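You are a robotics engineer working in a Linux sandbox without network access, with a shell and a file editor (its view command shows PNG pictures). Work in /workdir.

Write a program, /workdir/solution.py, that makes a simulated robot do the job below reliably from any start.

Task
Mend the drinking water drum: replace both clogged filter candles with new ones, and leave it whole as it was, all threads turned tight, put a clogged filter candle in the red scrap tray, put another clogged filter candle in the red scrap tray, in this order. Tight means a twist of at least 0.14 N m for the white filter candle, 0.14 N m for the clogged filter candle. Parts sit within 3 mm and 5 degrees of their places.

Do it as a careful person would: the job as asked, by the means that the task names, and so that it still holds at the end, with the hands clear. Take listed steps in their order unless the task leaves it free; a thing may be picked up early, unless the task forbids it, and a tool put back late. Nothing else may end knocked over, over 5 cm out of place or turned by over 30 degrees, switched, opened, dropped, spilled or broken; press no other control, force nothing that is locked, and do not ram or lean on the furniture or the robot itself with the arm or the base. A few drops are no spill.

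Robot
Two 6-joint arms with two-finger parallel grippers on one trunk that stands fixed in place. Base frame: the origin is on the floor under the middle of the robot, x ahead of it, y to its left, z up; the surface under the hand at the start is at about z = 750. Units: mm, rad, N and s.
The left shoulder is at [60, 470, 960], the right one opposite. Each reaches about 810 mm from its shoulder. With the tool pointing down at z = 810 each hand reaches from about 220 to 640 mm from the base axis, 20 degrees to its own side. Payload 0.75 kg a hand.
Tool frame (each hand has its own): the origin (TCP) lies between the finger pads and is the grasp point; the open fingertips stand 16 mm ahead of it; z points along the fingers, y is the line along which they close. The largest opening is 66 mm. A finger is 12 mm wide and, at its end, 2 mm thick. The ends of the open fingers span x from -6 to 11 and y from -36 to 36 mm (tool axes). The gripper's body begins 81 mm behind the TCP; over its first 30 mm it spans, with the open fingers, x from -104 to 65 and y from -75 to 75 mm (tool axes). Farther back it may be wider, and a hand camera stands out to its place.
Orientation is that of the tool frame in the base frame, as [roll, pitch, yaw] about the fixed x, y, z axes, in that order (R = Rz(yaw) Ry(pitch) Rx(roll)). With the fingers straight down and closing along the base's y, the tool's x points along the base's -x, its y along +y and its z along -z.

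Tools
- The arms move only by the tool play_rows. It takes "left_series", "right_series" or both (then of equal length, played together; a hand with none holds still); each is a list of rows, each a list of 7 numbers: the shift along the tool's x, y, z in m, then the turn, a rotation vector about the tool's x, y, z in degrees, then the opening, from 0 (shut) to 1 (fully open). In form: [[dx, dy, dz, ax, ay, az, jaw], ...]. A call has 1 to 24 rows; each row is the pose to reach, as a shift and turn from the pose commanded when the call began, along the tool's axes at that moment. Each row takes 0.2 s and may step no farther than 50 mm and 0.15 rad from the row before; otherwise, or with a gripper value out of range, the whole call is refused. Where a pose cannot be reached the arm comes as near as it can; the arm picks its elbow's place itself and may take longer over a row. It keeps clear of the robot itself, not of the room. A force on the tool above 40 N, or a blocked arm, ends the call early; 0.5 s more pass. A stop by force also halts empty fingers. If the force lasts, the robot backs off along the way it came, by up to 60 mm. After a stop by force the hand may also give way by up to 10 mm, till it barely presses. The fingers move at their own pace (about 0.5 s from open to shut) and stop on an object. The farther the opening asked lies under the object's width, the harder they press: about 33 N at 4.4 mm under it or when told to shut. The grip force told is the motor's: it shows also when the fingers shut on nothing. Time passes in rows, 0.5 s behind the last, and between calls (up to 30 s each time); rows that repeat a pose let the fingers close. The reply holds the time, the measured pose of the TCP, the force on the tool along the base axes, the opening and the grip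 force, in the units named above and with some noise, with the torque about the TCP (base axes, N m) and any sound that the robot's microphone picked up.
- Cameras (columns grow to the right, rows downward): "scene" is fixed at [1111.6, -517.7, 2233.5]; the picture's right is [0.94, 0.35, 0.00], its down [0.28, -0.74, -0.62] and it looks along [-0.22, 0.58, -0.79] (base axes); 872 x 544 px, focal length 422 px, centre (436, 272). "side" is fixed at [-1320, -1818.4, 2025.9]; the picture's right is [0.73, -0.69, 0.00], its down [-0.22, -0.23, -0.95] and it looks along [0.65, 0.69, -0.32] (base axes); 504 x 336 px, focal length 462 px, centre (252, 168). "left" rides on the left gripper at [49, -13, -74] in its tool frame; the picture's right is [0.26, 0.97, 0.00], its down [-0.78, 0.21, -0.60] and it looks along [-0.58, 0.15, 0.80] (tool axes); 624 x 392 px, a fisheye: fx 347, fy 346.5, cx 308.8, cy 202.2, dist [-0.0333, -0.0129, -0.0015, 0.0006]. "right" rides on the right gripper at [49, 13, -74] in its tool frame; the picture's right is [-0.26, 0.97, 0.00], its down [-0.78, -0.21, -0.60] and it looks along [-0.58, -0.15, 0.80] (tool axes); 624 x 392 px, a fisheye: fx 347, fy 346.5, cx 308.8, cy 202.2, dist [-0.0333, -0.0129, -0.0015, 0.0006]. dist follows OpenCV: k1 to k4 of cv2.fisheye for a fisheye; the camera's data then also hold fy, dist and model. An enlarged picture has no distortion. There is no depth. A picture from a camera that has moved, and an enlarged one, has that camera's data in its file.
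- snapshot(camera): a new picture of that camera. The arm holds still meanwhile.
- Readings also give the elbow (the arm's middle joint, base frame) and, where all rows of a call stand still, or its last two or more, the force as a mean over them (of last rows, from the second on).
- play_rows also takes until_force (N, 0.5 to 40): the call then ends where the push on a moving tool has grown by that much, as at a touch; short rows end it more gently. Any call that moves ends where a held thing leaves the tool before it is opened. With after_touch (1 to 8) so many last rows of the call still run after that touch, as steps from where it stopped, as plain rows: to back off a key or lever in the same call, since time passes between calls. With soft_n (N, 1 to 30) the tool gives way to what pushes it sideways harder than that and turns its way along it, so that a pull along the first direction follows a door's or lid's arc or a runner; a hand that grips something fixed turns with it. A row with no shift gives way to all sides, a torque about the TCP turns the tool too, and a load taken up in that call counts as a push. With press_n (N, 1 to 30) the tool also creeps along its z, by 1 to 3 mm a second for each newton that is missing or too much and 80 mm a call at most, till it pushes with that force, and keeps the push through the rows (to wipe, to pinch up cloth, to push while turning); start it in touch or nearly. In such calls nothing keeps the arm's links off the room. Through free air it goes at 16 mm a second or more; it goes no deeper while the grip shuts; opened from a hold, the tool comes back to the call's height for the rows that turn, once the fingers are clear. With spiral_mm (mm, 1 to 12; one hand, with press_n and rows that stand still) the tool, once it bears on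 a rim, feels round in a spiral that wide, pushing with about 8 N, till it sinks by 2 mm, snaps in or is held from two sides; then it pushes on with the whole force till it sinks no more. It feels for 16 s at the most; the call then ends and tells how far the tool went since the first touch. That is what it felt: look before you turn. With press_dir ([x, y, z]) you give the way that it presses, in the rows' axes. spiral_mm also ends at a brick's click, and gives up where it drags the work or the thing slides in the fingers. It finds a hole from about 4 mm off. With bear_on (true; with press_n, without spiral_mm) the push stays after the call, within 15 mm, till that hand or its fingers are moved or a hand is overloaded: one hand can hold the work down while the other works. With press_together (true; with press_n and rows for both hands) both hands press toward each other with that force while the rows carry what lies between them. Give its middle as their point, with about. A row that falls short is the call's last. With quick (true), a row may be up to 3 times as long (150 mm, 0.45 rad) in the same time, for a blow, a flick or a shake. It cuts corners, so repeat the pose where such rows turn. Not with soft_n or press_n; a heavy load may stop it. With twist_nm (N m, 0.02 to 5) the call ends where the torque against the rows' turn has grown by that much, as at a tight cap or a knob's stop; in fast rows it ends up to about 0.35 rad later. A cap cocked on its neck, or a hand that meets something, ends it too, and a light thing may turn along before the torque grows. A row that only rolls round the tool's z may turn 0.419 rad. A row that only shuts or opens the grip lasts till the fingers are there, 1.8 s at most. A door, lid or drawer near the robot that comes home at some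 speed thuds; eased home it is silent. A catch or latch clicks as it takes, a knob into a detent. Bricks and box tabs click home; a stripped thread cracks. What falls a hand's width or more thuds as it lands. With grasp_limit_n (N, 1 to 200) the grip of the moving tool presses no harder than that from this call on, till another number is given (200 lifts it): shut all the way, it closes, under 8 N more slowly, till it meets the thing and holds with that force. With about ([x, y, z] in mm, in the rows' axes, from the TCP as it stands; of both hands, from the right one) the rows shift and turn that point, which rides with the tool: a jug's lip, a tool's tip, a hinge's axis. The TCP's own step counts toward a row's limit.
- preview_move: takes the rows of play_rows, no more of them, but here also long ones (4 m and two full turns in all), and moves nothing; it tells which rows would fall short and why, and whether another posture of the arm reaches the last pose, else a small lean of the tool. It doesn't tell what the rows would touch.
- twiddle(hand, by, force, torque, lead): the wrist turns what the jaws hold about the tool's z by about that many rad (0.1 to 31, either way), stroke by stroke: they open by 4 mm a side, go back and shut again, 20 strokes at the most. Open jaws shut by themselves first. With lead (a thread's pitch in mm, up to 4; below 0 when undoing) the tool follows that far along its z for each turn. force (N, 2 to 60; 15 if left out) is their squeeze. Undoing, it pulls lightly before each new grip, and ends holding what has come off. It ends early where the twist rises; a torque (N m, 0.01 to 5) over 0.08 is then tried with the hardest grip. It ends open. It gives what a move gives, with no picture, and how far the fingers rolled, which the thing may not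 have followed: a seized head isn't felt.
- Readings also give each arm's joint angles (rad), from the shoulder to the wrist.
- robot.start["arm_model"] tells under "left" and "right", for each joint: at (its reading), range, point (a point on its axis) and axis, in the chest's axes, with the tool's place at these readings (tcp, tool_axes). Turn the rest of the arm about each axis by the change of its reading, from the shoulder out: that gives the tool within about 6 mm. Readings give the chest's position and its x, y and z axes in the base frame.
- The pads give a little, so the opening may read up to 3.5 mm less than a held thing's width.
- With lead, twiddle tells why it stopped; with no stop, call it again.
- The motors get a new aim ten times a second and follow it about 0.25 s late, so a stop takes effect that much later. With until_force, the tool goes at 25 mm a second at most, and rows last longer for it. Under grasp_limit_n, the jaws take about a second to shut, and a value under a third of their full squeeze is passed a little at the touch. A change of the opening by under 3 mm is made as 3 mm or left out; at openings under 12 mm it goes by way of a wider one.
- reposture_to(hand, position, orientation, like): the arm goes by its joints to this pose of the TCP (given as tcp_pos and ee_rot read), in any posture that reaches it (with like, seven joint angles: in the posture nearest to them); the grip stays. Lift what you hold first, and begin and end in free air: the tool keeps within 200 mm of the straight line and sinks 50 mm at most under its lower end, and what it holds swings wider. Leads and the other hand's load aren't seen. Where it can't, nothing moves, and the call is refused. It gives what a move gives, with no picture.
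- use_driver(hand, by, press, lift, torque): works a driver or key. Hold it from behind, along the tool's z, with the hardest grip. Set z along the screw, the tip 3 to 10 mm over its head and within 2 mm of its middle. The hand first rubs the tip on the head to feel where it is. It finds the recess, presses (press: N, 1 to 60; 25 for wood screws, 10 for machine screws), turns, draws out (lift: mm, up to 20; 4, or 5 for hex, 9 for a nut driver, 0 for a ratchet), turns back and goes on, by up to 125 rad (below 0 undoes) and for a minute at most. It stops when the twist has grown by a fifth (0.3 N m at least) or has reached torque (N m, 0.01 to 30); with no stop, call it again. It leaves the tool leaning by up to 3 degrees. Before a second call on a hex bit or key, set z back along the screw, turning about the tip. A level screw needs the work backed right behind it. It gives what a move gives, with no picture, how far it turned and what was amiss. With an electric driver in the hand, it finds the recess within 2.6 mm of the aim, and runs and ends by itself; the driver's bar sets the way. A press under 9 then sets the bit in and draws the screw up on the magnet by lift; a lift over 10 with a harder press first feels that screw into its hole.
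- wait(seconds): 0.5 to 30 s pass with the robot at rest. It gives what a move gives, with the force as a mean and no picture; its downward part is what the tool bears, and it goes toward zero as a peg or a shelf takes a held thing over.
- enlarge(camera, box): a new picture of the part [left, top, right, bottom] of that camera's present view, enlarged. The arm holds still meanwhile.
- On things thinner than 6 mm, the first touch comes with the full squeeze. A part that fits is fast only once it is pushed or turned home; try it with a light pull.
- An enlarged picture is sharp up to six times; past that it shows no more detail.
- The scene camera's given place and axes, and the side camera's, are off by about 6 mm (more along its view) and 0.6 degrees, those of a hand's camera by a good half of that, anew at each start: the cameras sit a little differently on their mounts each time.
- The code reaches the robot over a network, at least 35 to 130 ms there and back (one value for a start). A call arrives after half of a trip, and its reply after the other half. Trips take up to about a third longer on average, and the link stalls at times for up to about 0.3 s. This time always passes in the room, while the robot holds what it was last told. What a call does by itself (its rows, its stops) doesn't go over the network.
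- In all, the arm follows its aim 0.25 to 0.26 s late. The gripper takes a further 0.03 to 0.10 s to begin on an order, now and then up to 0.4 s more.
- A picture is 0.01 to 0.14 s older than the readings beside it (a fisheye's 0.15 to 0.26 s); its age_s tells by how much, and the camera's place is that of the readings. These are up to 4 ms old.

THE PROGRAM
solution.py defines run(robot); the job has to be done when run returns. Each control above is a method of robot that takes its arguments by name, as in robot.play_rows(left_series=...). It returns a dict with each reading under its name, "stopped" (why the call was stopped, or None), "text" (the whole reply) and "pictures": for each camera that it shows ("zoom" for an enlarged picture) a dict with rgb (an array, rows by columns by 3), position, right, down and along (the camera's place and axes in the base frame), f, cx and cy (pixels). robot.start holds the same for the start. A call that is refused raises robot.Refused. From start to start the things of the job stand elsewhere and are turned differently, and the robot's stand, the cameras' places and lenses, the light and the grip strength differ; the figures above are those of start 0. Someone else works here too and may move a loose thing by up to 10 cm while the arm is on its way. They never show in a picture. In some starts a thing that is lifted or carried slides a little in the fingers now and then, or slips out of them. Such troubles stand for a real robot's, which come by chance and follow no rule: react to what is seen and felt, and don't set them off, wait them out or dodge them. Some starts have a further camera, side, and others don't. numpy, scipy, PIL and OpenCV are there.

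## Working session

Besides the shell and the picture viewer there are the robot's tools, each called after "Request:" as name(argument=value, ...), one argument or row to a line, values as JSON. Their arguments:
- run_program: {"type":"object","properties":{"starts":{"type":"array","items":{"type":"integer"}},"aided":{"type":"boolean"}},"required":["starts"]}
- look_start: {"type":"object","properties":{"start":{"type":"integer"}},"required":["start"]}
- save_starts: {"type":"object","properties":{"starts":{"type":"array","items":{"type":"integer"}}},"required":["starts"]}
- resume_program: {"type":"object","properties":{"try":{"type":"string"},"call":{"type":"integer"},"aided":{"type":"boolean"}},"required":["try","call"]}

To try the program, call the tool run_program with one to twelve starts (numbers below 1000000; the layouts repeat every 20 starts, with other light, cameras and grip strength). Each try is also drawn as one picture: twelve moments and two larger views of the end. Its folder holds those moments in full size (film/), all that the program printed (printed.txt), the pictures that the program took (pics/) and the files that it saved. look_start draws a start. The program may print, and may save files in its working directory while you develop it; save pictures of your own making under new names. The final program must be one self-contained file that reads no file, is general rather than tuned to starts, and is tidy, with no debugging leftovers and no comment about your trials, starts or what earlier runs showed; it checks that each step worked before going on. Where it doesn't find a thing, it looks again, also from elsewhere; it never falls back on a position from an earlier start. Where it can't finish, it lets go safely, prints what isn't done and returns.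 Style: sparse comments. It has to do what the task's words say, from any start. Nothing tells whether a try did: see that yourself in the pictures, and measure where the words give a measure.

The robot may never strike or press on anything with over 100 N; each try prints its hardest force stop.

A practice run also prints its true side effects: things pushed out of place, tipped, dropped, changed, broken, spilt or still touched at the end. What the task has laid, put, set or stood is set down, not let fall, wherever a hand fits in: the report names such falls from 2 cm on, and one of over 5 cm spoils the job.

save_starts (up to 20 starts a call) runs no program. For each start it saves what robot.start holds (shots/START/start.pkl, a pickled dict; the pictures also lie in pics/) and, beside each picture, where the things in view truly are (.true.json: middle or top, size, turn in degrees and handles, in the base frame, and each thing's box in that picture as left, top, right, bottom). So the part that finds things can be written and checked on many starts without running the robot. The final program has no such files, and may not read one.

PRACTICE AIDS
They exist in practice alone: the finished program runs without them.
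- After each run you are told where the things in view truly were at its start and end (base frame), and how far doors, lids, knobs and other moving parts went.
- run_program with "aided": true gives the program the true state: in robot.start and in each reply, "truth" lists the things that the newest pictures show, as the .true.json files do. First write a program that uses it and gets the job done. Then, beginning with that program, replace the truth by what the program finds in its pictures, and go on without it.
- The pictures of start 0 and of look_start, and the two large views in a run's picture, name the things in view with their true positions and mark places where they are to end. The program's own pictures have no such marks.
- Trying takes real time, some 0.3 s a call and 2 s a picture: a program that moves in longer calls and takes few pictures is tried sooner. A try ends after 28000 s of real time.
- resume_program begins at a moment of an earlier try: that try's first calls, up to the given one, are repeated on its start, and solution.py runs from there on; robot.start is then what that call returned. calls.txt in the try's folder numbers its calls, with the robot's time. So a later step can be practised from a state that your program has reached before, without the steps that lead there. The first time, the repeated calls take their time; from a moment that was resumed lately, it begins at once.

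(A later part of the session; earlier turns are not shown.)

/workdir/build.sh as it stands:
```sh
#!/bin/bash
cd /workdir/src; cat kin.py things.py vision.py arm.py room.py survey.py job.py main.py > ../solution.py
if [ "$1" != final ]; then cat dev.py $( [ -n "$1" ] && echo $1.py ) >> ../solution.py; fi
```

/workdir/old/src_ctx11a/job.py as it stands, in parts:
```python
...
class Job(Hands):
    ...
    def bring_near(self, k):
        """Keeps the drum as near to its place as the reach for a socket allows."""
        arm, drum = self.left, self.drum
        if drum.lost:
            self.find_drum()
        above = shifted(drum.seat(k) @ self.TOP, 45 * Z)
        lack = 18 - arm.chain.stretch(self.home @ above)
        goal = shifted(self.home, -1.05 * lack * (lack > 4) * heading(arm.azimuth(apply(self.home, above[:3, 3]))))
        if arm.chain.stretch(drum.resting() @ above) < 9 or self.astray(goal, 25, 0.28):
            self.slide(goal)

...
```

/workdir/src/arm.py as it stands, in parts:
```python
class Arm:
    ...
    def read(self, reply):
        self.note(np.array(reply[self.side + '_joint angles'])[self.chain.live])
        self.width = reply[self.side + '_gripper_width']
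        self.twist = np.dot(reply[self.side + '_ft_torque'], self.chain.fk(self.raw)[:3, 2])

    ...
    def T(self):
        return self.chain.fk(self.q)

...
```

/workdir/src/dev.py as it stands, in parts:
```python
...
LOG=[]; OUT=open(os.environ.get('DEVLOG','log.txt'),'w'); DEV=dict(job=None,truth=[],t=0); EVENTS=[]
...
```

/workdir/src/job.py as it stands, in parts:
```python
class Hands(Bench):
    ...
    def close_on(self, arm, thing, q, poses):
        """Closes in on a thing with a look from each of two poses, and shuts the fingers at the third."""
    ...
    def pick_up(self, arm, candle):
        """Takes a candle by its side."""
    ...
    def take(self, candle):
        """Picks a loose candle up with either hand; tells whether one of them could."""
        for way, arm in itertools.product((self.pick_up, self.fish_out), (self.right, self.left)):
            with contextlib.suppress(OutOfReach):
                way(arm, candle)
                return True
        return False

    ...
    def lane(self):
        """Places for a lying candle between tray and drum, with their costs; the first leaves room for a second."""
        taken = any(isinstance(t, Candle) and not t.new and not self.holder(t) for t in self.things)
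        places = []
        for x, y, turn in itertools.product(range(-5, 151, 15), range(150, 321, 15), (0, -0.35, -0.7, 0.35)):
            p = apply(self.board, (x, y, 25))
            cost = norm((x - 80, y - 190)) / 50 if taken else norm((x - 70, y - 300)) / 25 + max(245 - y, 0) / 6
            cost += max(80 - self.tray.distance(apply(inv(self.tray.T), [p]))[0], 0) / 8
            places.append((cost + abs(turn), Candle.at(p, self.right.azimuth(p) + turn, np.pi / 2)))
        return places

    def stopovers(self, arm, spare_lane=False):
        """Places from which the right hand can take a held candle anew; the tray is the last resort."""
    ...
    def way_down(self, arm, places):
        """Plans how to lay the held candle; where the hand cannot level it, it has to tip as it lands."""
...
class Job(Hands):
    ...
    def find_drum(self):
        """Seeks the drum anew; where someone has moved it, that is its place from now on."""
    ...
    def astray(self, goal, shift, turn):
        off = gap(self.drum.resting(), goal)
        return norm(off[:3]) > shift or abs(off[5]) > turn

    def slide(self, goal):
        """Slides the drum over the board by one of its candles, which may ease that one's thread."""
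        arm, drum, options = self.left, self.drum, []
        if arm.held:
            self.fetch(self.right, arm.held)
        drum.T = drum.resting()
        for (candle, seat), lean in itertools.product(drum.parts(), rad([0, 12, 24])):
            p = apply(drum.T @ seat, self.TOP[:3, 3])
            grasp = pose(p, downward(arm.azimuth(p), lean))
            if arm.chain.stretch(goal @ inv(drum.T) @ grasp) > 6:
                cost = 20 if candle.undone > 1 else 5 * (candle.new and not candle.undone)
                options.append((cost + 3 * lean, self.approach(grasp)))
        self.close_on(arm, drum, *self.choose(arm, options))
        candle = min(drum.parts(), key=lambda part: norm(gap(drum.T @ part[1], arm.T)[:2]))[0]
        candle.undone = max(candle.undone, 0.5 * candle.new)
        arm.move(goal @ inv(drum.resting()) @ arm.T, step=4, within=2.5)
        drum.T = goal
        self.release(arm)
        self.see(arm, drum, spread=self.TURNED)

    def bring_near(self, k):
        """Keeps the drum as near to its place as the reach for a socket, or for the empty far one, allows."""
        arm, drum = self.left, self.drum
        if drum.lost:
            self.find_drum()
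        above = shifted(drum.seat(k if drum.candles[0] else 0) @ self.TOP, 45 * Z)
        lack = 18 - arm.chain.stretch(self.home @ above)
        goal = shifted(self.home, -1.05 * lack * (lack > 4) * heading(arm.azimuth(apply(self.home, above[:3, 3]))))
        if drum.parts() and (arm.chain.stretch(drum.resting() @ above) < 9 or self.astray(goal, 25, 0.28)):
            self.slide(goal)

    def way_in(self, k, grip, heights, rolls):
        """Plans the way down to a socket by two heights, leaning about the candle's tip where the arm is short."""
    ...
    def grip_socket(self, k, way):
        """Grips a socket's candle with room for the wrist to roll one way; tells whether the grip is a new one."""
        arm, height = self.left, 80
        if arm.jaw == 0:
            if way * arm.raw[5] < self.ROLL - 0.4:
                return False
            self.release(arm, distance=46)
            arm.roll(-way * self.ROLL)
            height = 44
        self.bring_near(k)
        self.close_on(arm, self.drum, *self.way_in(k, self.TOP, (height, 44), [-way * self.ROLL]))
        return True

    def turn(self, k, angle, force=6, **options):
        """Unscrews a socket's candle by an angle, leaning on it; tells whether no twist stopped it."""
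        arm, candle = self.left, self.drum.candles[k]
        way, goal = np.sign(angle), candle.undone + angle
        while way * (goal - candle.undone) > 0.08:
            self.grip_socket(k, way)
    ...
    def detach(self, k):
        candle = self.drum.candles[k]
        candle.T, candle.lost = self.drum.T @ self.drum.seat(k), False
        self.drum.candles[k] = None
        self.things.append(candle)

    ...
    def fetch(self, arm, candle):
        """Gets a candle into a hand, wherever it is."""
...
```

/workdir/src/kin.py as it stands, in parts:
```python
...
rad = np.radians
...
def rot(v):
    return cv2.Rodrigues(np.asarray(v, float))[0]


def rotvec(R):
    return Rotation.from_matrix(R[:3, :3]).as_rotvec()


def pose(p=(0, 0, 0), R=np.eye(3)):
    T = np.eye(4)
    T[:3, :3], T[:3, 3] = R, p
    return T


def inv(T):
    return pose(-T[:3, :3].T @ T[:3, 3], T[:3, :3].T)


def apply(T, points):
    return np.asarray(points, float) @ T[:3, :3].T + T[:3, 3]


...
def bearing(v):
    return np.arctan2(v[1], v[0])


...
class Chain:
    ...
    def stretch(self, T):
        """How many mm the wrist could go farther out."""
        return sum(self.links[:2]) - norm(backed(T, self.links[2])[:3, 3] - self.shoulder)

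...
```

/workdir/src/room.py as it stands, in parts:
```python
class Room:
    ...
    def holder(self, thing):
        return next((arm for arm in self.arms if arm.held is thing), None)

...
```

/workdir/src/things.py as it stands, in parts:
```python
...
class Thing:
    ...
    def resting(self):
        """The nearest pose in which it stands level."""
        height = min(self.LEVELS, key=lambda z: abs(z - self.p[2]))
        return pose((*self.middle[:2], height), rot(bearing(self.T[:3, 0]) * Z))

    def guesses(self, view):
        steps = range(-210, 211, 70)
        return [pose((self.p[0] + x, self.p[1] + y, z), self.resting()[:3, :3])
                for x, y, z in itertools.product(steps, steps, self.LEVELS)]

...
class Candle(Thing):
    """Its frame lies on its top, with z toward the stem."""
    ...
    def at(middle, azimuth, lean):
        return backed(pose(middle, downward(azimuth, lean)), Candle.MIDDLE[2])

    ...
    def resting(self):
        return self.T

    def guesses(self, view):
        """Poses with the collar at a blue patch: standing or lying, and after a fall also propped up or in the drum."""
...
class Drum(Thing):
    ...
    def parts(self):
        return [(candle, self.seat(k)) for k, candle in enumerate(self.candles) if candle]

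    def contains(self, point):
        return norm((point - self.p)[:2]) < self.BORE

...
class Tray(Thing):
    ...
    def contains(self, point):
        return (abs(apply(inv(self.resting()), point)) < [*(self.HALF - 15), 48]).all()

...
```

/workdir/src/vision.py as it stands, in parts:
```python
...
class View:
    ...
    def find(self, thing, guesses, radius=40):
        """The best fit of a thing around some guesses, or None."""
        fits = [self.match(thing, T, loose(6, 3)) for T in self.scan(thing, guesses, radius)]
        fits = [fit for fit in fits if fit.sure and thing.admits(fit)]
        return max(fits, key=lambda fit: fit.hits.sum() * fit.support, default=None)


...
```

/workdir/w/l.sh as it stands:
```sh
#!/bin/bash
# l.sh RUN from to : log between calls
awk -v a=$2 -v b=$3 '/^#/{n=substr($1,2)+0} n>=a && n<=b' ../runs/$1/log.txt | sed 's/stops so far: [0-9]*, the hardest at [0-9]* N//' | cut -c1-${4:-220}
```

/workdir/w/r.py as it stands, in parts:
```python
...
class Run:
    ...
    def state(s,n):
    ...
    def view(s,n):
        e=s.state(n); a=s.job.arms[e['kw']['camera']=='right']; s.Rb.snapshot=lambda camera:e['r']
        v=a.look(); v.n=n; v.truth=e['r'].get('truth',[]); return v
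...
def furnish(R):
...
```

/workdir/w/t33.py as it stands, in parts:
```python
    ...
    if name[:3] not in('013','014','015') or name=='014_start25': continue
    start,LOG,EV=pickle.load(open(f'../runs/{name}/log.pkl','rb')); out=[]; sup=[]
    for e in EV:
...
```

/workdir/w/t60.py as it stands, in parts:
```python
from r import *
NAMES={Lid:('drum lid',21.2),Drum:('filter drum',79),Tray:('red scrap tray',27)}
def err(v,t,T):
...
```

```bash
cd /workdir && python3 - <<'E'
import re
p='src/job.py'; s=open(p).read()
old="""        taken = any(isinstance(t, Candle) and not t.new and not self.holder(t) for t in self.things)
"""
new="""        taken = any(c in self.things and not self.holder(c) and not self.drum.contains(c.middle) for c in self.clogged)
"""
assert old in s; s=s.replace(old,new); open(p,'w').write(s)
E
cd w && cat > t99.py <<'E'
# neighbour laid first (lane), then the left lays the fished one, right re-picks it, lays it in the lane
from r import *
def planned(J,c):
    J.close_on=lambda *a:1/0
    try: J.pick_up(J.right,c)
    except ZeroDivisionError: return 'ok'
    except OutOfReach: return 'NO'
for name,n in (('029_start19',290),('029_start39',276)):
    R=Run(name); J=furnish(R); J.park=lambda arm:None
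    m=[e['n'] for e in R.LOG if 'lay' in e['who'] and e['arms']['right']['held']=='clogged1'][0]; rhold=R.LOG[m]['arms']['right']['hold']
    R.state(n); L,A=J.left,J.right; c0,c1=J.clogged; lhold=L.hold; lraw=L.raw; out=[]
    L.held=None; L.raw=J.PARKED; c0.T=Candle.at(J.drum.p+47*Z,0,np.pi/2)
    def lay(arm,c,hold,places):
        arm.held,arm.hold,arm.width=c,hold,43.5
        try:
            q,place,pivot=J.way_down(arm,places()); c.T=place; c.lost=False
            out.append(f'{apply(inv(J.board)@place,60*Z)[:2].round()} piv{rotvec(pivot)[1]:+.2f}')
        except OutOfReach: out.append('XX')
        arm.held=None; arm.raw=J.PARKED
    lay(A,c1,rhold,J.lane); lay(L,c0,lhold,lambda:J.stopovers(L)); out.append(planned(J,c0)); lay(A,c0,rhold,J.lane)
    print(name,out,[planned(J,c) for c in (c0,c1,*J.new)])
E
timeout 500 python3 t99.py
```

```text
029_start19 ['[ -5. 240.] piv+0.00', '[ 50. 170.] piv+0.00', 'ok', '[ 55. 195.] piv+0.00'] ['ok', 'ok', 'ok', 'ok']
029_start39 ['[ -5. 240.] piv+0.00', '[ 50. 170.] piv+0.00', 'ok', '[ 55. 195.] piv+0.00'] ['ok', 'ok', 'ok', 'ok']
```

```bash
cd /workdir/w && ./l.sh 029_start1 255 440 210 | grep -v "^#.* \(go\.\|sweep\|anchor\)" | grep -E "SNAP|track drum|find|==|TROUBLE|gauge" | cut -c1-210 | head -120
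```

```text
#256 SNAP r lay.see drum[606,331,780]y-90t0 whit[335,-295,826]y-90t0 whit[335,-385,826]y-90t0 clog[440,-123,783]y114t92 red[473,-335,786]y-90t0 DRUM[430,149,838]y-91t0 filt[746,-56,892]y-90t0
#259 SNAP l seek.look_at drum[606,331,780]y-90t0 whit[335,-295,826]y-90t0 whit[335,-385,826]y-90t0 clog[440,-123,783]y114t92 clog[487,147,806]y160t92 DRUM[430,149,838]y-91t0 filt[746,-56,892]y-90t0
     find clogged0 0.56/74 [483.9 146.8 808.2] tilt 88.6 err [-3.1 -0.2  2.2]
     track drum 0.80/249 [427.6 149.4 839. ] tilt 0.3 yaw 88.2 err [-2.4  0.4  1. ] moved [ 0.6 -0.4  1. ] 
     gauge [31.6 29.9]
     gauge [113.5  29.9]
#264 SNAP l close_on.see drum[606,331,780]y-90t0 whit[335,-295,826]y-90t0 whit[335,-385,826]y-90t0 clog[440,-123,783]y114t92 clog[487,147,806]y160t92 DRUM[430,149,838]y-91t0 filt[746,-56,892]y-90t0
#266 SNAP l close_on.see drum[606,331,780]y-90t0 whit[335,-295,826]y-90t0 whit[335,-385,826]y-90t0 clog[440,-123,783]y114t92 clog[487,147,806]y160t92 DRUM[430,149,838]y-91t0 filt[746,-56,892]y-90t0
#276 SNAP l take.pick_up drum[606,331,780]y-90t0 whit[335,-295,826]y-90t0 whit[335,-385,826]y-90t0 clog[440,-123,783]y114t92 clog[482,142,866]y158t93 DRUM[439,159,838]y-101t0 filt[746,-56,892]y-90t0
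#277 SNAP l pass_to.passable drum[606,331,780]y-90t0 whit[335,-295,826]y-90t0 whit[335,-385,826]y-90t0 clog[440,-123,783]y114t92 clog[482,142,866]y158t93 DRUM[439,159,838]y-101t0 filt[746,-56,892]y-90t0
#278 SNAP l pass_to.lay drum[606,331,780]y-90t0 whit[335,-295,826]y-90t0 whit[335,-385,826]y-90t0 clog[440,-123,783]y114t92 clog[484,140,872]y158t94 DRUM[439,159,838]y-101t0 filt[746,-56,892]y-90t0
#283 SNAP l pass_to.lay drum[606,331,780]y-90t0 whit[335,-295,826]y-90t0 whit[335,-385,826]y-90t0 clog[440,-123,783]y114t92 clog[357,-65,868]y-75t90 DRUM[444,132,838]y-100t0 red[473,-335,786]y-90t0 filt[746,-56
#292 SNAP l lay.see drum[606,331,780]y-90t0 whit[335,-295,826]y-90t0 whit[335,-385,826]y-90t0 clog[440,-123,783]y114t92 clog[360,-69,783]y-75t92 DRUM[444,132,838]y-100t0 red[473,-335,786]y-90t0 filt[746,-56,892
#296 SNAP r close_on.see drum[606,331,780]y-90t0 whit[335,-295,826]y-90t0 whit[335,-385,826]y-90t0 clog[440,-123,783]y114t92 clog[360,-69,783]y-75t92 DRUM[444,132,838]y-100t0 red[473,-335,786]y-90t0 filt[746,-5
#299 SNAP r close_on.see drum[606,331,780]y-90t0 whit[335,-295,826]y-90t0 whit[335,-385,826]y-90t0 clog[440,-123,783]y114t92 clog[360,-69,783]y-75t92 DRUM[444,132,838]y-100t0 red[473,-335,786]y-90t0 filt[746,-5
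#306 SNAP r pass_to.pick_up drum[606,331,780]y-90t0 whit[335,-295,826]y-90t0 whit[335,-385,826]y-90t0 clog[440,-123,783]y114t92 clog[361,-67,845]y-74t92 DRUM[444,132,838]y-100t0 red[473,-335,786]y-90t0 filt[746
#307 SNAP r lay_aside.lay drum[606,331,780]y-90t0 whit[335,-295,826]y-90t0 whit[335,-385,826]y-90t0 clog[440,-123,783]y114t92 clog[361,-67,845]y-74t92 DRUM[444,132,838]y-100t0 red[473,-335,786]y-90t0 filt[746,-
#309 SNAP r lay_aside.lay drum[606,331,780]y-90t0 whit[335,-295,826]y-90t0 whit[335,-385,826]y-90t0 clog[440,-123,783]y114t92 clog[349,-83,869]y-36t90 DRUM[444,132,838]y-100t0 red[473,-335,786]y-90t0 filt[746,-
#319 SNAP r lay.see drum[606,331,780]y-90t0 whit[335,-295,826]y-90t0 whit[335,-385,826]y-90t0 clog[440,-123,783]y114t92 clog[345,-81,783]y-36t92 DRUM[444,132,838]y-100t0 red[473,-335,786]y-90t0 filt[746,-56,892
== fit [0] try 0 t658.2
#323 SNAP r close_on.see drum[606,331,780]y-90t0 whit[335,-295,826]y-90t0 whit[335,-385,826]y-90t0 clog[440,-123,783]y114t92 clog[345,-81,783]y-36t92 red[473,-335,786]y-90t0
#325 SNAP r close_on.see drum[606,331,780]y-90t0 whit[335,-295,826]y-90t0 whit[335,-385,826]y-90t0 clog[440,-123,783]y114t92 clog[345,-81,783]y-36t92 red[473,-335,786]y-90t0
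#332 SNAP r take.pick_up drum[606,331,780]y-90t0 whit[335,-295,826]y-90t0 whit[331,-383,842]y-90t1 clog[440,-123,783]y114t92 clog[345,-81,783]y-36t92 red[473,-335,786]y-90t0
     find new0 0.89/116 [ 331.4 -382.   843.7] tilt 0.9 err [0.4 1.  1.7]
#334 SNAP r pass_to.passable drum[606,331,780]y-90t0 whit[335,-295,826]y-90t0 whit[331,-384,876]y-90t1 clog[440,-123,783]y114t92 clog[345,-81,783]y-36t92 red[473,-335,786]y-90t0
#335 SNAP r pass_to.lay drum[606,331,780]y-90t0 whit[335,-295,826]y-90t0 whit[333,-383,879]y-90t1 clog[440,-123,783]y114t92 clog[345,-81,783]y-36t92 red[473,-335,786]y-90t0
#339 SNAP r pass_to.lay drum[606,331,780]y-90t0 whit[335,-295,826]y-90t0 whit[582,-109,859]y143t89 clog[440,-123,783]y114t92 clog[345,-81,783]y-36t92 filt[746,-56,892]y-90t0 red[473,-335,786]y-90t0 DRUM[444,132
#347 SNAP r lay.see drum[606,331,780]y-90t0 whit[335,-295,826]y-90t0 whit[582,-103,783]y149t92 clog[440,-123,783]y114t92 clog[345,-81,783]y-36t92 red[473,-335,786]y-90t0 filt[746,-56,892]y-90t0 DRUM[444,132,838
#350 SNAP r close_on.see drum[606,331,780]y-90t0 whit[335,-295,826]y-90t0 whit[582,-103,783]y149t92 clog[440,-123,783]y114t92 clog[345,-81,783]y-36t92 filt[746,-56,892]y-90t0 red[473,-335,786]y-90t0 DRUM[444,13
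#353 SNAP r close_on.see drum[606,331,780]y-90t0 whit[335,-295,826]y-90t0 whit[582,-103,783]y149t92 clog[440,-123,783]y114t92 clog[345,-81,783]y-36t92 filt[746,-56,892]y-90t0 red[473,-335,786]y-90t0 DRUM[444,13
#357 SNAP r pass_to.pick_up drum[606,331,780]y-90t0 whit[335,-295,826]y-90t0 whit[582,-103,835]y147t91 clog[440,-123,783]y114t92 clog[345,-81,783]y-36t92 filt[746,-56,892]y-90t0 DRUM[444,132,838]y-100t0 red[473
#362 SNAP r hand_over.passable drum[606,331,780]y-90t0 whit[335,-295,826]y-90t0 whit[349,-133,866]y-42t45 clog[440,-123,783]y114t92 clog[345,-81,783]y-36t92 red[473,-335,786]y-90t0 DRUM[444,132,838]y-100t0 filt
#365 SNAP l close_on.see drum[606,331,780]y-90t0 whit[335,-295,826]y-90t0 whit[349,-133,867]y-42t45 clog[440,-123,783]y114t92 clog[345,-81,783]y-36t92 red[473,-335,786]y-90t0 DRUM[444,132,838]y-100t0 filt[746,-
#368 SNAP l close_on.see drum[606,331,780]y-90t0 whit[335,-295,826]y-90t0 whit[349,-133,867]y-42t45 clog[440,-123,783]y114t92 clog[345,-81,783]y-36t92 red[473,-335,786]y-90t0 DRUM[444,132,838]y-100t0 filt[746,-
#376 SNAP l fit.put_in drum[606,331,780]y-90t0 whit[335,-295,826]y-90t0 whit[349,-134,864]y-42t45 clog[440,-123,783]y114t92 clog[345,-81,783]y-36t92 DRUM[444,132,838]y-100t0 red[473,-335,786]y-90t0 filt[746,-56
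#380 SNAP l put_in.see drum[606,331,780]y-90t0 whit[335,-295,826]y-90t0 whit[422,104,1001]y92t6 clog[440,-123,783]y114t92 clog[345,-81,783]y-36t92 DRUM[444,132,838]y-100t0 filt[746,-56,892]y-90t0
     track drum 0.78/157 [442.5 131.6 839. ] tilt 0.2 yaw 91.7 err [-1.5 -0.4  1. ] moved [ 14.7 -17.9   1. ] 
#383 SNAP l put_in.see drum[606,331,780]y-90t0 whit[335,-295,826]y-90t0 whit[444,80,869]y94t1 clog[440,-123,783]y114t92 clog[345,-81,783]y-36t92 DRUM[444,132,838]y-100t0 filt[746,-56,892]y-90t0 red[473,-335,786
     track drum 0.75/134 [442.2 132.4 840.1] tilt 0.2 yaw 91.7 err [-1.8  0.4  2.1] moved [0.  0.6 2.1] 
     gauge [ 3.5 20.4]
#390 SNAP l put_in.see drum[606,331,780]y-90t0 whit[335,-295,826]y-90t0 whit[446,81,872]y94t1 clog[440,-123,783]y114t92 clog[345,-81,783]y-36t92 DRUM[444,132,838]y-100t0 filt[746,-56,892]y-90t0 red[473,-335,786
     track drum 0.74/142 [441.8 132.  840.1] tilt 0.6 yaw 91.7 err [-2.2  0.   2.1] moved [-0.   0.1  2.1] 
     gauge [ 2.5 23.6]
#397 SNAP l put_in.see drum[606,331,780]y-90t0 whit[335,-295,826]y-90t0 whit[445,83,871]y95t1 clog[440,-123,783]y114t92 clog[345,-81,783]y-36t92 DRUM[444,132,838]y-100t0 filt[746,-56,892]y-90t0 red[473,-335,786
     track drum 0.79/137 [442.7 132.3 840.6] tilt 0.2 yaw 91.7 err [-1.3  0.3  2.6] moved [ 0.5 -0.1  2.6] 
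     gauge [ 0.4 23. ]
#399 SNAP l put_in.see drum[606,331,780]y-90t0 whit[335,-295,826]y-90t0 whit[448,80,861]y95t1 clog[440,-123,783]y114t92 clog[345,-81,783]y-36t92 DRUM[444,132,838]y-100t0 filt[746,-56,892]y-90t0 red[473,-335,786
     track drum 0.76/90 [443.1 131.9 840.5] tilt 0.3 yaw 91.7 err [-0.9 -0.1  2.5] moved [ 0.6 -0.4  2.5] 
     gauge [ 4.8 12. ]
#404 SNAP l put_in.see drum[606,331,780]y-90t0 whit[335,-295,826]y-90t0 whit[445,81,869]y94t0 clog[440,-123,783]y114t92 clog[345,-81,783]y-36t92 DRUM[444,132,838]y-100t0 filt[746,-56,892]y-90t0 red[473,-335,786
     track drum 0.75/136 [441.9 131.5 840.1] tilt 0.6 yaw 91.7 err [-2.1 -0.5  2.1] moved [-1.   0.   2.1] 
     gauge [ 1.3 20.7]
#406 SNAP l put_in.see drum[606,331,780]y-90t0 whit[335,-295,826]y-90t0 whit[446,77,860]y96t1 clog[440,-123,783]y114t92 clog[345,-81,783]y-36t92 DRUM[444,132,838]y-100t0 filt[746,-56,892]y-90t0 red[473,-335,786
     track drum 0.77/108 [444.6 132.7 840.3] tilt 0.2 yaw 91.7 err [0.6 0.7 2.3] moved [2.3 0.7 2.3] 
     gauge [ 5.6 12.1]
#409 SNAP l put_in.see drum[606,331,780]y-90t0 whit[335,-295,826]y-90t0 whit[450,84,870]y94t1 clog[440,-123,783]y114t92 clog[345,-81,783]y-36t92 DRUM[444,132,838]y-100t0 filt[746,-56,892]y-90t0 red[473,-335,786
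     track drum 0.81/127 [441.1 131.  839.1] tilt 0.6 yaw 91.7 err [-2.9 -1.   1.1] moved [-3.1 -1.5  1.1] 
     gauge [ 5.2 22.8]
#416 SNAP l put_in.see drum[606,331,780]y-90t0 whit[335,-295,826]y-90t0 whit[444,78,873]y96t0 clog[440,-123,783]y114t92 clog[345,-81,783]y-36t92 DRUM[444,132,838]y-100t0 filt[746,-56,892]y-90t0 red[473,-335,786
     track drum 0.72/140 [443.7 132.2 840.3] tilt 0.4 yaw 91.7 err [-0.3  0.2  2.3] moved [2.4 1.2 2.3] 
     gauge [ 5.4 24.7]
#421 SNAP l put_in.see drum[606,331,780]y-90t0 whit[335,-295,826]y-90t0 whit[446,80,871]y96t0 clog[440,-123,783]y114t92 clog[345,-81,783]y-36t92 DRUM[444,132,838]y-100t0 filt[746,-56,892]y-90t0 red[473,-335,786
     track drum 0.78/135 [444.5 133.1 840.7] tilt 0.2 yaw 91.7 err [0.5 1.1 2.7] moved [0.6 0.8 2.7] 
     gauge [ 2.3 22.6]
#428 SNAP l put_in.see drum[606,331,780]y-90t0 whit[335,-295,826]y-90t0 whit[448,85,871]y95t0 clog[440,-123,783]y114t92 clog[345,-81,783]y-36t92 DRUM[444,132,838]y-100t0 filt[746,-56,892]y-90t0 red[473,-335,786
     track drum 0.84/127 [441.2 131.2 840.3] tilt 0.6 yaw 91.7 err [-2.8 -0.8  2.3] moved [-2.8 -1.7  2.3] 
     gauge [ 4.6 22.4]
#430 SNAP l put_in.see drum[606,331,780]y-90t0 whit[335,-295,826]y-90t0 whit[445,78,860]y96t0 clog[440,-123,783]y114t92 clog[345,-81,783]y-36t92 DRUM[444,132,838]y-100t0 filt[746,-56,892]y-90t0 red[473,-335,786
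     track drum 0.76/114 [444.9 133.  840.5] tilt 0.2 yaw 91.7 err [0.9 1.  2.5] moved [3.2 1.4 2.5] 
     gauge [ 4.  12.1]
#432 SNAP l put_in.see drum[606,331,780]y-90t0 whit[335,-295,826]y-90t0 whit[448,82,871]y95t0 clog[440,-123,783]y114t92 clog[345,-81,783]y-36t92 DRUM[444,132,838]y-100t0 filt[746,-56,892]y-90t0 red[473,-335,786
     track drum 0.81/132 [443.2 132.8 840.6] tilt 0.3 yaw 91.7 err [-0.8  0.8  2.6] moved [-1.6 -0.2  2.6] 
     gauge [ 3.4 22.8]
#439 SNAP l put_in.see drum[606,331,780]y-90t0 whit[335,-295,826]y-90t0 whit[445,80,872]y96t0 clog[440,-123,783]y114t92 clog[345,-81,783]y-36t92 DRUM[444,132,838]y-100t0 filt[746,-56,892]y-90t0 red[473,-335,786
     track drum 0.76/133 [444.3 132.8 840.4] tilt 0.3 yaw 91.7 err [0.3 0.8 2.4] moved [1.2 0.1 2.4] 
     gauge [ 2.4 24. ]
```

```bash
cd /workdir && cat src/vision.py
```

```text
def camera_pose(picture):
    axes = np.c_[picture['right'], picture['down'], picture['along']]
    return pose(picture['position'], Rotation.from_matrix(axes).as_matrix())


class View:
    """A picture, the place that it was taken from, and what is in the way."""

    def __init__(self, picture, T, screens=(), others=()):
        self.lens, self.T, self.others = picture, T, others
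        self.rgb = cv2.GaussianBlur(picture['rgb'].astype(np.float32), (0, 0), 0.9)
        self.open = np.pad(np.ones(np.subtract(self.rgb.shape[:2], 8), np.uint8), 4)
        for points in screens:
            cv2.fillConvexPoly(self.open, cv2.convexHull(self.pixels(points).astype(np.int32)), 0)

    @property
    def eye(self):
        return self.T[:3, 3]

    def bend(self, angle):
        """How far from the picture's centre a ray falls, in focal lengths."""
        if self.lens.get('model') != 'fisheye':
            return np.tan(np.minimum(angle, 1.5))
        return angle * np.polyval([*self.lens['dist'][::-1], 1], np.minimum(angle, 1.3) ** 2)

    def pixels(self, points):
        p, lens = apply(inv(self.T), points), self.lens
        r = norm(p[..., :2], axis=-1, keepdims=True) + 1e-9
        spot = p[..., :2] / r * self.bend(np.arctan2(r, p[..., 2:]))
        return spot * (lens['f'], lens.get('fy', lens['f'])) + (lens['cx'], lens['cy'])

    def rays(self, pixels):
        lens, angles = self.lens, np.linspace(0, 1.3, 200)
        spot = (np.asarray(pixels, float) - (lens['cx'], lens['cy'])) / (lens['f'], lens.get('fy', lens['f']))
        angle = np.interp(norm(spot, axis=-1, keepdims=True), self.bend(angles), angles)
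        return np.concatenate([unit(spot) * np.sin(angle), np.cos(angle)], axis=-1) @ self.T[:3, :3].T

    def sample(self, points):
        """The colours at a grid of points, and which of them are in sight."""
        at = self.pixels(points).astype(np.float32)
        return (cv2.remap(self.rgb, at, None, cv2.INTER_LINEAR, borderMode=cv2.BORDER_REPLICATE),
                cv2.remap(self.open, at, None, cv2.INTER_NEAREST) > 0)

    def spot(self, pixel, height):
        ray = self.rays(pixel)
        return self.eye + ray * (height - self.eye[2]) / min(ray[2], -0.1)

    def blobs(self, tint, height):
        """Where the largest patches of a tint lie, if they are at this height."""
        mask = (tinted(self.rgb, tint) > 0.5) * self.open
        _, _, stats, centres = cv2.connectedComponentsWithStats(cv2.dilate(mask, np.ones((7, 7))))
        return [self.spot(centres[k], height) for k in np.argsort(-stats[:, 4])[:8] if k and stats[k, 4] > 90]

    def outline(self, thing, T, whole=False):
        """Evenly spread points of a thing's outline in sight, a pixel's step outward at each, and the tints."""
        eye = apply(inv(T), self.eye)
        rows = thing.outline(eye)
        rows = moved(T, rows[~thing.hides(rows[:, :3], eye)])
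        for other in () if whole else self.others:
            if other is not thing and not other.lost:
                back = inv(other.T)
                rows = rows[~other.hides(apply(back, rows[:, :3]), apply(back, self.eye))]
        ray = rows[:, :3] - self.eye
        pixel = norm(ray, axis=1, keepdims=True) / self.lens['f']
        across = np.cross(rows[:, 3:6], unit(ray)) / pixel
        keep = np.diff(np.floor(np.cumsum(norm(across, axis=1)) / 5), prepend=0) > 0
        keep &= whole | self.sample(np.r_[rows[:, :3], [self.eye]][None])[1][0, :-1]
        across = unit(across) * np.sign(np.sum(across * rows[:, 6:9], axis=1, keepdims=True)) * pixel
        return rows[keep, :3], across[keep], rows[keep, 9]

    def edges(self, points, steps, tints, reach):
        """How clear an edge there is at each pixel across an outline, and its exact place."""
        s = np.arange(-reach - 3, reach + 4)
        aside = unit(np.cross(steps, points - self.eye)) * norm(steps, axis=1, keepdims=True)
        lines = points[:, None] + s[:, None] * steps[:, None]
        (a, _), (b, seen), (c, _) = (self.sample(lines + k * aside[:, None]) for k in (-1.5, 0, 1.5))
        line = (a + b + c) / 3
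        slope = norm(line[:, 4:-2] - line[:, 2:-4], axis=2)
        skew = norm(a - c, axis=2)[:, 3:-3] * 2 / 3
        contrast = np.maximum(slope - skew, 0) / (line[:, 3:-3].mean(2) + 70)
        clear = contrast ** 2 / (contrast ** 2 + 0.06 ** 2) * seen[:, 3:-3]
        for tint in (BLUE, RED):
            shade = tinted(line, tint)
            rise = np.maximum(shade[:, 1:-5], shade[:, :-6]) - np.minimum(shade[:, 5:-1], shade[:, 6:])
            clear[tints == tint] *= np.clip(0.3 + rise * 1.5, 0.3, 1)[tints == tint]
        before, after = np.roll(slope, 1, axis=1), np.roll(slope, -1, axis=1)
        clear[(slope <= before) | (slope < after)] = 0
        clear[:, [0, -1]] = 0
        return clear, s[3:-3] + np.clip((before - after) / (2 * (before + after - 2 * slope) - 1e-6), -0.5, 0.5)

    def match(self, thing, T, spread):
        """Fits a thing's outline near a pose; the columns of spread are its likely errors."""
        middle = pose(thing.MIDDLE)
        prior, x, fit = T @ middle, np.zeros(spread.shape[1]), Fit(self, thing, T)
        for widths in ((5, 3, 2, 1.3), (3, 2, 1.3), (1.3, 1)):
            points, steps, tints = self.outline(thing, fit.T)
            if len(points) < 12:
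                return Fit(self, thing, T)
            normals = steps / np.sum(steps ** 2, axis=1, keepdims=True)
            J = np.c_[normals, np.cross(points - apply(fit.T, thing.MIDDLE), normals)]
            A, rows = J @ spread, np.arange(len(points))
            reach = int(np.clip(3 * norm(A, axis=1).max(), 10, 70)) if widths[0] == 5 else 12
            clear, place = self.edges(points, steps, tints, reach)
            tries = np.random.default_rng(0).normal(size=(2000 if widths[0] == 5 else 1, len(x))) * 1.3
            tries[0] = 0
            for width in widths:
                mass, pull = gaussian_filter1d([clear, clear * place], width, mode='constant') * width * 2.5
                for _ in range(3):
                    at = np.clip(np.rint(tries @ A.T).astype(int) + reach, 0, 2 * reach)
                    score = np.minimum(mass[rows, at], 1).sum(1) - np.sum((x + tries) ** 2, axis=1)
                    best = np.argsort(-score)[:60]
                    m, p = mass[rows, at[best]] + 1e-9, pull[rows, at[best]]
                    weight = m / (m + 0.3) / 2
                    H = (A.T * weight[:, None]) @ A + np.eye(len(x))
                    tries = np.linalg.solve(H, ((weight * p / m) @ A - x)[..., None])[..., 0]
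            x = x + tries[0]
            glare = self.sample(points[:, None] + [[-3], [0], [3]] * steps[:, None])[0].min((1, 2)) > 243
            marks = np.c_[np.minimum(m[0] * 1.2, 1), 1 - 0.6 * glare, tints]
            fit = Fit(self, thing, nudged(prior, spread @ x) @ inv(middle), J.T * weight[0] @ J, marks)
        return fit

    def track(self, thing, T, spread):
        """A fit near a pose, or farther off where that is clearly better."""
        fit = self.match(thing, T, spread)
        if fit.support < 0.72:
            far = self.match(thing, self.match(thing, T, 3 * spread).T, spread)
            if far.support > fit.support + 0.08:
                return far
        return fit

    def scan(self, thing, guesses, radius=40):
        """The likeliest poses of a thing within a level shift of some guesses."""
        slopes = cv2.Sobel(self.rgb, -1, 1, 0) + 1j * cv2.Sobel(self.rgb, -1, 0, 1)
        faint = 0.2 * (self.rgb.mean(2) + 70)
        grain = np.sum(slopes ** 2, 2) / (np.sum(abs(slopes) ** 2, 2) + faint ** 2) * self.open
        grain = cv2.GaussianBlur(np.dstack([grain.real, grain.imag]).astype(np.float32), (0, 0), 2.5)
        found = []
        for T in guesses:
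            points, steps, _ = self.outline(thing, T, whole=True)
            if len(points) < 12:
                continue
            points, steps = (v[::len(points) // 50 + 1] for v in (points, steps))
            across = (self.pixels(points + steps) - self.pixels(points)) @ (1, 1j)
            step = max(norm(steps, axis=1).mean() * 4, radius / 20)
            line = np.arange(-radius, radius + step, step)
            shifts = np.array(list(itertools.product(line, line, [0])))
            seen = cv2.remap(grain, self.pixels(points + shifts[:, None]).astype(np.float32), None, cv2.INTER_LINEAR)
            score = np.mean((seen @ (1, 1j) * np.exp(-2j * np.angle(across))).real, axis=1)
            found.append((score.max(), shifted(T, shifts[score.argmax()])))
        best = []
        for _, T in sorted(found, key=lambda f: -f[0]):
            if len(best) < 8 and all(norm(gap(T, B) * [1, 1, 0.3, 60, 60, 60]) > 15 for B in best):
                best.append(T)
        return best

    def find(self, thing, guesses, radius=40):
        """The best fit of a thing around some guesses, or None."""
        fits = [self.match(thing, T, loose(6, 3)) for T in self.scan(thing, guesses, radius)]
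        fits = [fit for fit in fits if fit.sure and thing.admits(fit)]
        return max(fits, key=lambda fit: fit.hits.sum() * fit.support, default=None)


class Fit:
    """A thing's pose in a view, with marks for its outline's points: the edge found, the edge due, the tint."""

    def __init__(self, view, thing, T, information=np.zeros((6, 6)), marks=np.zeros((0, 3))):
        self.view, self.thing, self.T, self.information = view, thing, T, information
        self.hits, self.due, self.tints = marks.T
        self.support = self.hits.sum() / (self.due.sum() + 8)
        self.sure = self.support > 0.5

    def share(self, tint):
        return self.hits[self.tints == tint].sum() / (self.due[self.tints == tint].sum() + 2)


def tinted(rgb, tint):
    """How surely colours are of a tint, from 0 to 1."""
    r, g, b = np.moveaxis(np.log(rgb + 25), -1, 0)
    if tint == BLUE:
        return np.clip((b - r - 0.15) / 0.3, 0, 1)
    return np.clip((r - g - 1.5 * np.maximum(g - b, 0) - 0.15) / 0.3, 0, 1)
```

```bash
cd /workdir && python3 - <<'E'
p='src/job.py'; s=open(p).read()
def rep(old,new):
    global s
    assert s.count(old)==1,old
    s=s.replace(old,new)
rep("""        for way, arm in itertools.product((self.pick_up, self.fish_out), (self.right, self.left)):
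""","""        ways = [self.fish_out] if self.drum.contains(candle.middle) else [self.pick_up, self.fish_out]
        for way, arm in itertools.product(ways, (self.right, self.left)):
""")
rep("""        arm, drum, options = self.left, self.drum, []
        if arm.held:
            self.fetch(self.right, arm.held)
        drum.T = drum.resting()
        for (candle, seat), lean in itertools.product(drum.parts(), rad([0, 12, 24])):
""","""        arm, drum, options = self.left, self.drum, []
        handles = [(candle, seat) for candle, seat in drum.parts() if candle.undone < candle.THREAD - 6]
        if not handles:
            return
        if arm.held:
            self.fetch(self.right, arm.held)
        drum.T = drum.resting()
        for (candle, seat), lean in itertools.product(handles, rad([0, 12, 24])):
""")
rep("""        candle = min(drum.parts(), key=lambda part""","""        candle = min(handles, key=lambda part""")
rep("""        if drum.lost:
            self.find_drum()
        above""","""        if drum.lost or not drum.parts():
            self.find_drum()
        above""")
rep("""        if drum.parts() and (arm.chain.stretch(drum.resting() @ above) < 9 or self.astray(goal, 25, 0.28)):
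""","""        if arm.chain.stretch(drum.resting() @ above) < 9 or self.astray(goal, 25, 0.28):
""")
rep("""        arm, height = self.left, 80
        if arm.jaw == 0:""","""        arm, candle, height = self.left, self.drum.candles[k], 80
        if arm.jaw == 0:""")
rep("""        self.close_on(arm, self.drum, *self.way_in(k, self.TOP, (height, 44), [-way * self.ROLL]))
        return True
""","""        try:
            self.close_on(arm, self.drum, *self.way_in(k, self.TOP, (height, 44), [-way * self.ROLL]))
        finally:
            if arm.width < 17 and candle.undone > candle.THREAD - 6:
                self.detach(k)
                candle.lost = candle.fallen = True
        return True
""")
open(p,'w').write(s)
E
cd w && cat > t100.py <<'E'
# yaw of the empty drum from a look without load
from r import *
for name in sorted(os.listdir('../runs')):
    if not name.startswith('029'): continue
    if not os.path.exists(f'../runs/{name}/log.pkl'): continue
    R=Run(name); J=furnish(R)
    for e in R.LOG:
        if e['name']=='snapshot' and e['kw']['camera']=='left' and e.get('sockets')==[None,None] and 'look_at' in e['who']:
            v=R.view(e['n']); d=J.drum; tr=[o for o in v.truth if o['name']=='filter drum']
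            if not tr: continue
            out=[]
            T0=d.resting()
            for dy in (0,15,-40):
                d.T=T0@pose((8,-12,0),rot(rad(dy)*Z)); f=v.find(d,d.guesses(v))
                out.append(f and (round(float((np.degrees(bearing(f.T[:3,0]))-tr[0]['yaw']+90)%180-90),1),round(float(f.support),2)))
            print(name,e['n'],e['who'][-4:],out,flush=True)
    del R
E
timeout 550 python3 t100.py
```

```text
029_start0 511 ['find_candle', 'seek', 'look_at', 'look'] [(1.1, 0.79), (1.2, 0.8), (1.2, 0.8)]
029_start0 513 ['find_candle', 'seek', 'look_at', 'look'] [(0.1, 0.71), (0.1, 0.71), (0.0, 0.71)]
029_start1 259 ['find_candle', 'seek', 'look_at', 'look'] [(-1.0, 0.8), (-0.7, 0.8), (-1.2, 0.8)]
029_start11 570 ['find_candle', 'seek', 'look_at', 'look'] [(-0.3, 0.81), (-0.4, 0.81), (-0.2, 0.81)]
029_start12 254 ['find_candle', 'seek', 'look_at', 'look'] [(2.1, 0.72), (2.0, 0.73), (1.9, 0.72)]
029_start19 277 ['find_candle', 'seek', 'look_at', 'look'] [(-8.9, 0.55), (-0.1, 0.53), (-0.3, 0.53)]
029_start2 266 ['find_candle', 'seek', 'look_at', 'look'] [(0.0, 0.65), (0.3, 0.63), (0.3, 0.64)]
029_start30 282 ['find_candle', 'seek', 'look_at', 'look'] [(1.7, 0.56), None, (1.8, 0.56)]
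029_start30 284 ['find_candle', 'seek', 'look_at', 'look'] [(0.0, 0.76), (0.3, 0.76), (0.1, 0.76)]
029_start39 257 ['find_candle', 'seek', 'look_at', 'look'] [(-0.6, 0.83), (-0.5, 0.83), (-0.5, 0.83)]
029_start5 592 ['find_candle', 'seek', 'look_at', 'look'] [(1.2, 0.79), (2.9, 0.76), (3.2, 0.76)]
029_start5 594 ['find_candle', 'seek', 'look_at', 'look'] [(-1.1, 0.73), (-0.9, 0.72), (-0.9, 0.72)]
029_start5 604 ['find_candle', 'seek', 'look_at', 'look'] [(-0.1, 0.74), (0.0, 0.74), (-0.1, 0.74)]
029_start5 621 ['find_candle', 'seek', 'look_at', 'look'] [(1.5, 0.65), (1.2, 0.66), (1.1, 0.66)]
029_start5 638 ['find_candle', 'seek', 'look_at', 'look'] [(0.2, 0.84), (-0.1, 0.84), (-11.3, 0.78)]
029_start5 640 ['find_candle', 'seek', 'look_at', 'look'] [(-0.1, 0.77), (-0.3, 0.75), (-1.1, 0.74)]
029_start7 594 ['find_candle', 'seek', 'look_at', 'look'] [(1.3, 0.82), (1.1, 0.82), (1.0, 0.82)]
```

```bash
cd /workdir && ./build.sh && cd w && timeout 400 python3 fake.py 3 | tail -5; tail -3 fake_3.txt | cut -c1-200; awk 'length>120' ../src/{kin,things,vision,arm,room,survey,job,main}.py
```

```text
Done.
3 t 846 calls 542 {'new0': [0, np.float64(2.220446049250313e-16)], 'new1': [1, 0]} {'lid': [0.0, -0.0, 210.0], 'clogged0': [-4.0, -43.0, 25.0], 'clogged1': [4.0, 43.0, 25.0]}
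== clear [] try 0 t841.4
#542 t846.0 park.go r 20 [340.9, -383.0, 1276.7] q [ 0.3  -0.45  1.4   0.    1.5  -0.  ] F [0, 0, 0] tw 0.0 w 57.42 
END t 846.0 real 68 cpu 70
```

```bash
cd /workdir && cp -r src old/src_ctx12a; df -h . | tail -1; du -sh runs
```

```text
/dev/vda        252G   22G   60G  27% /
20G	runs
```

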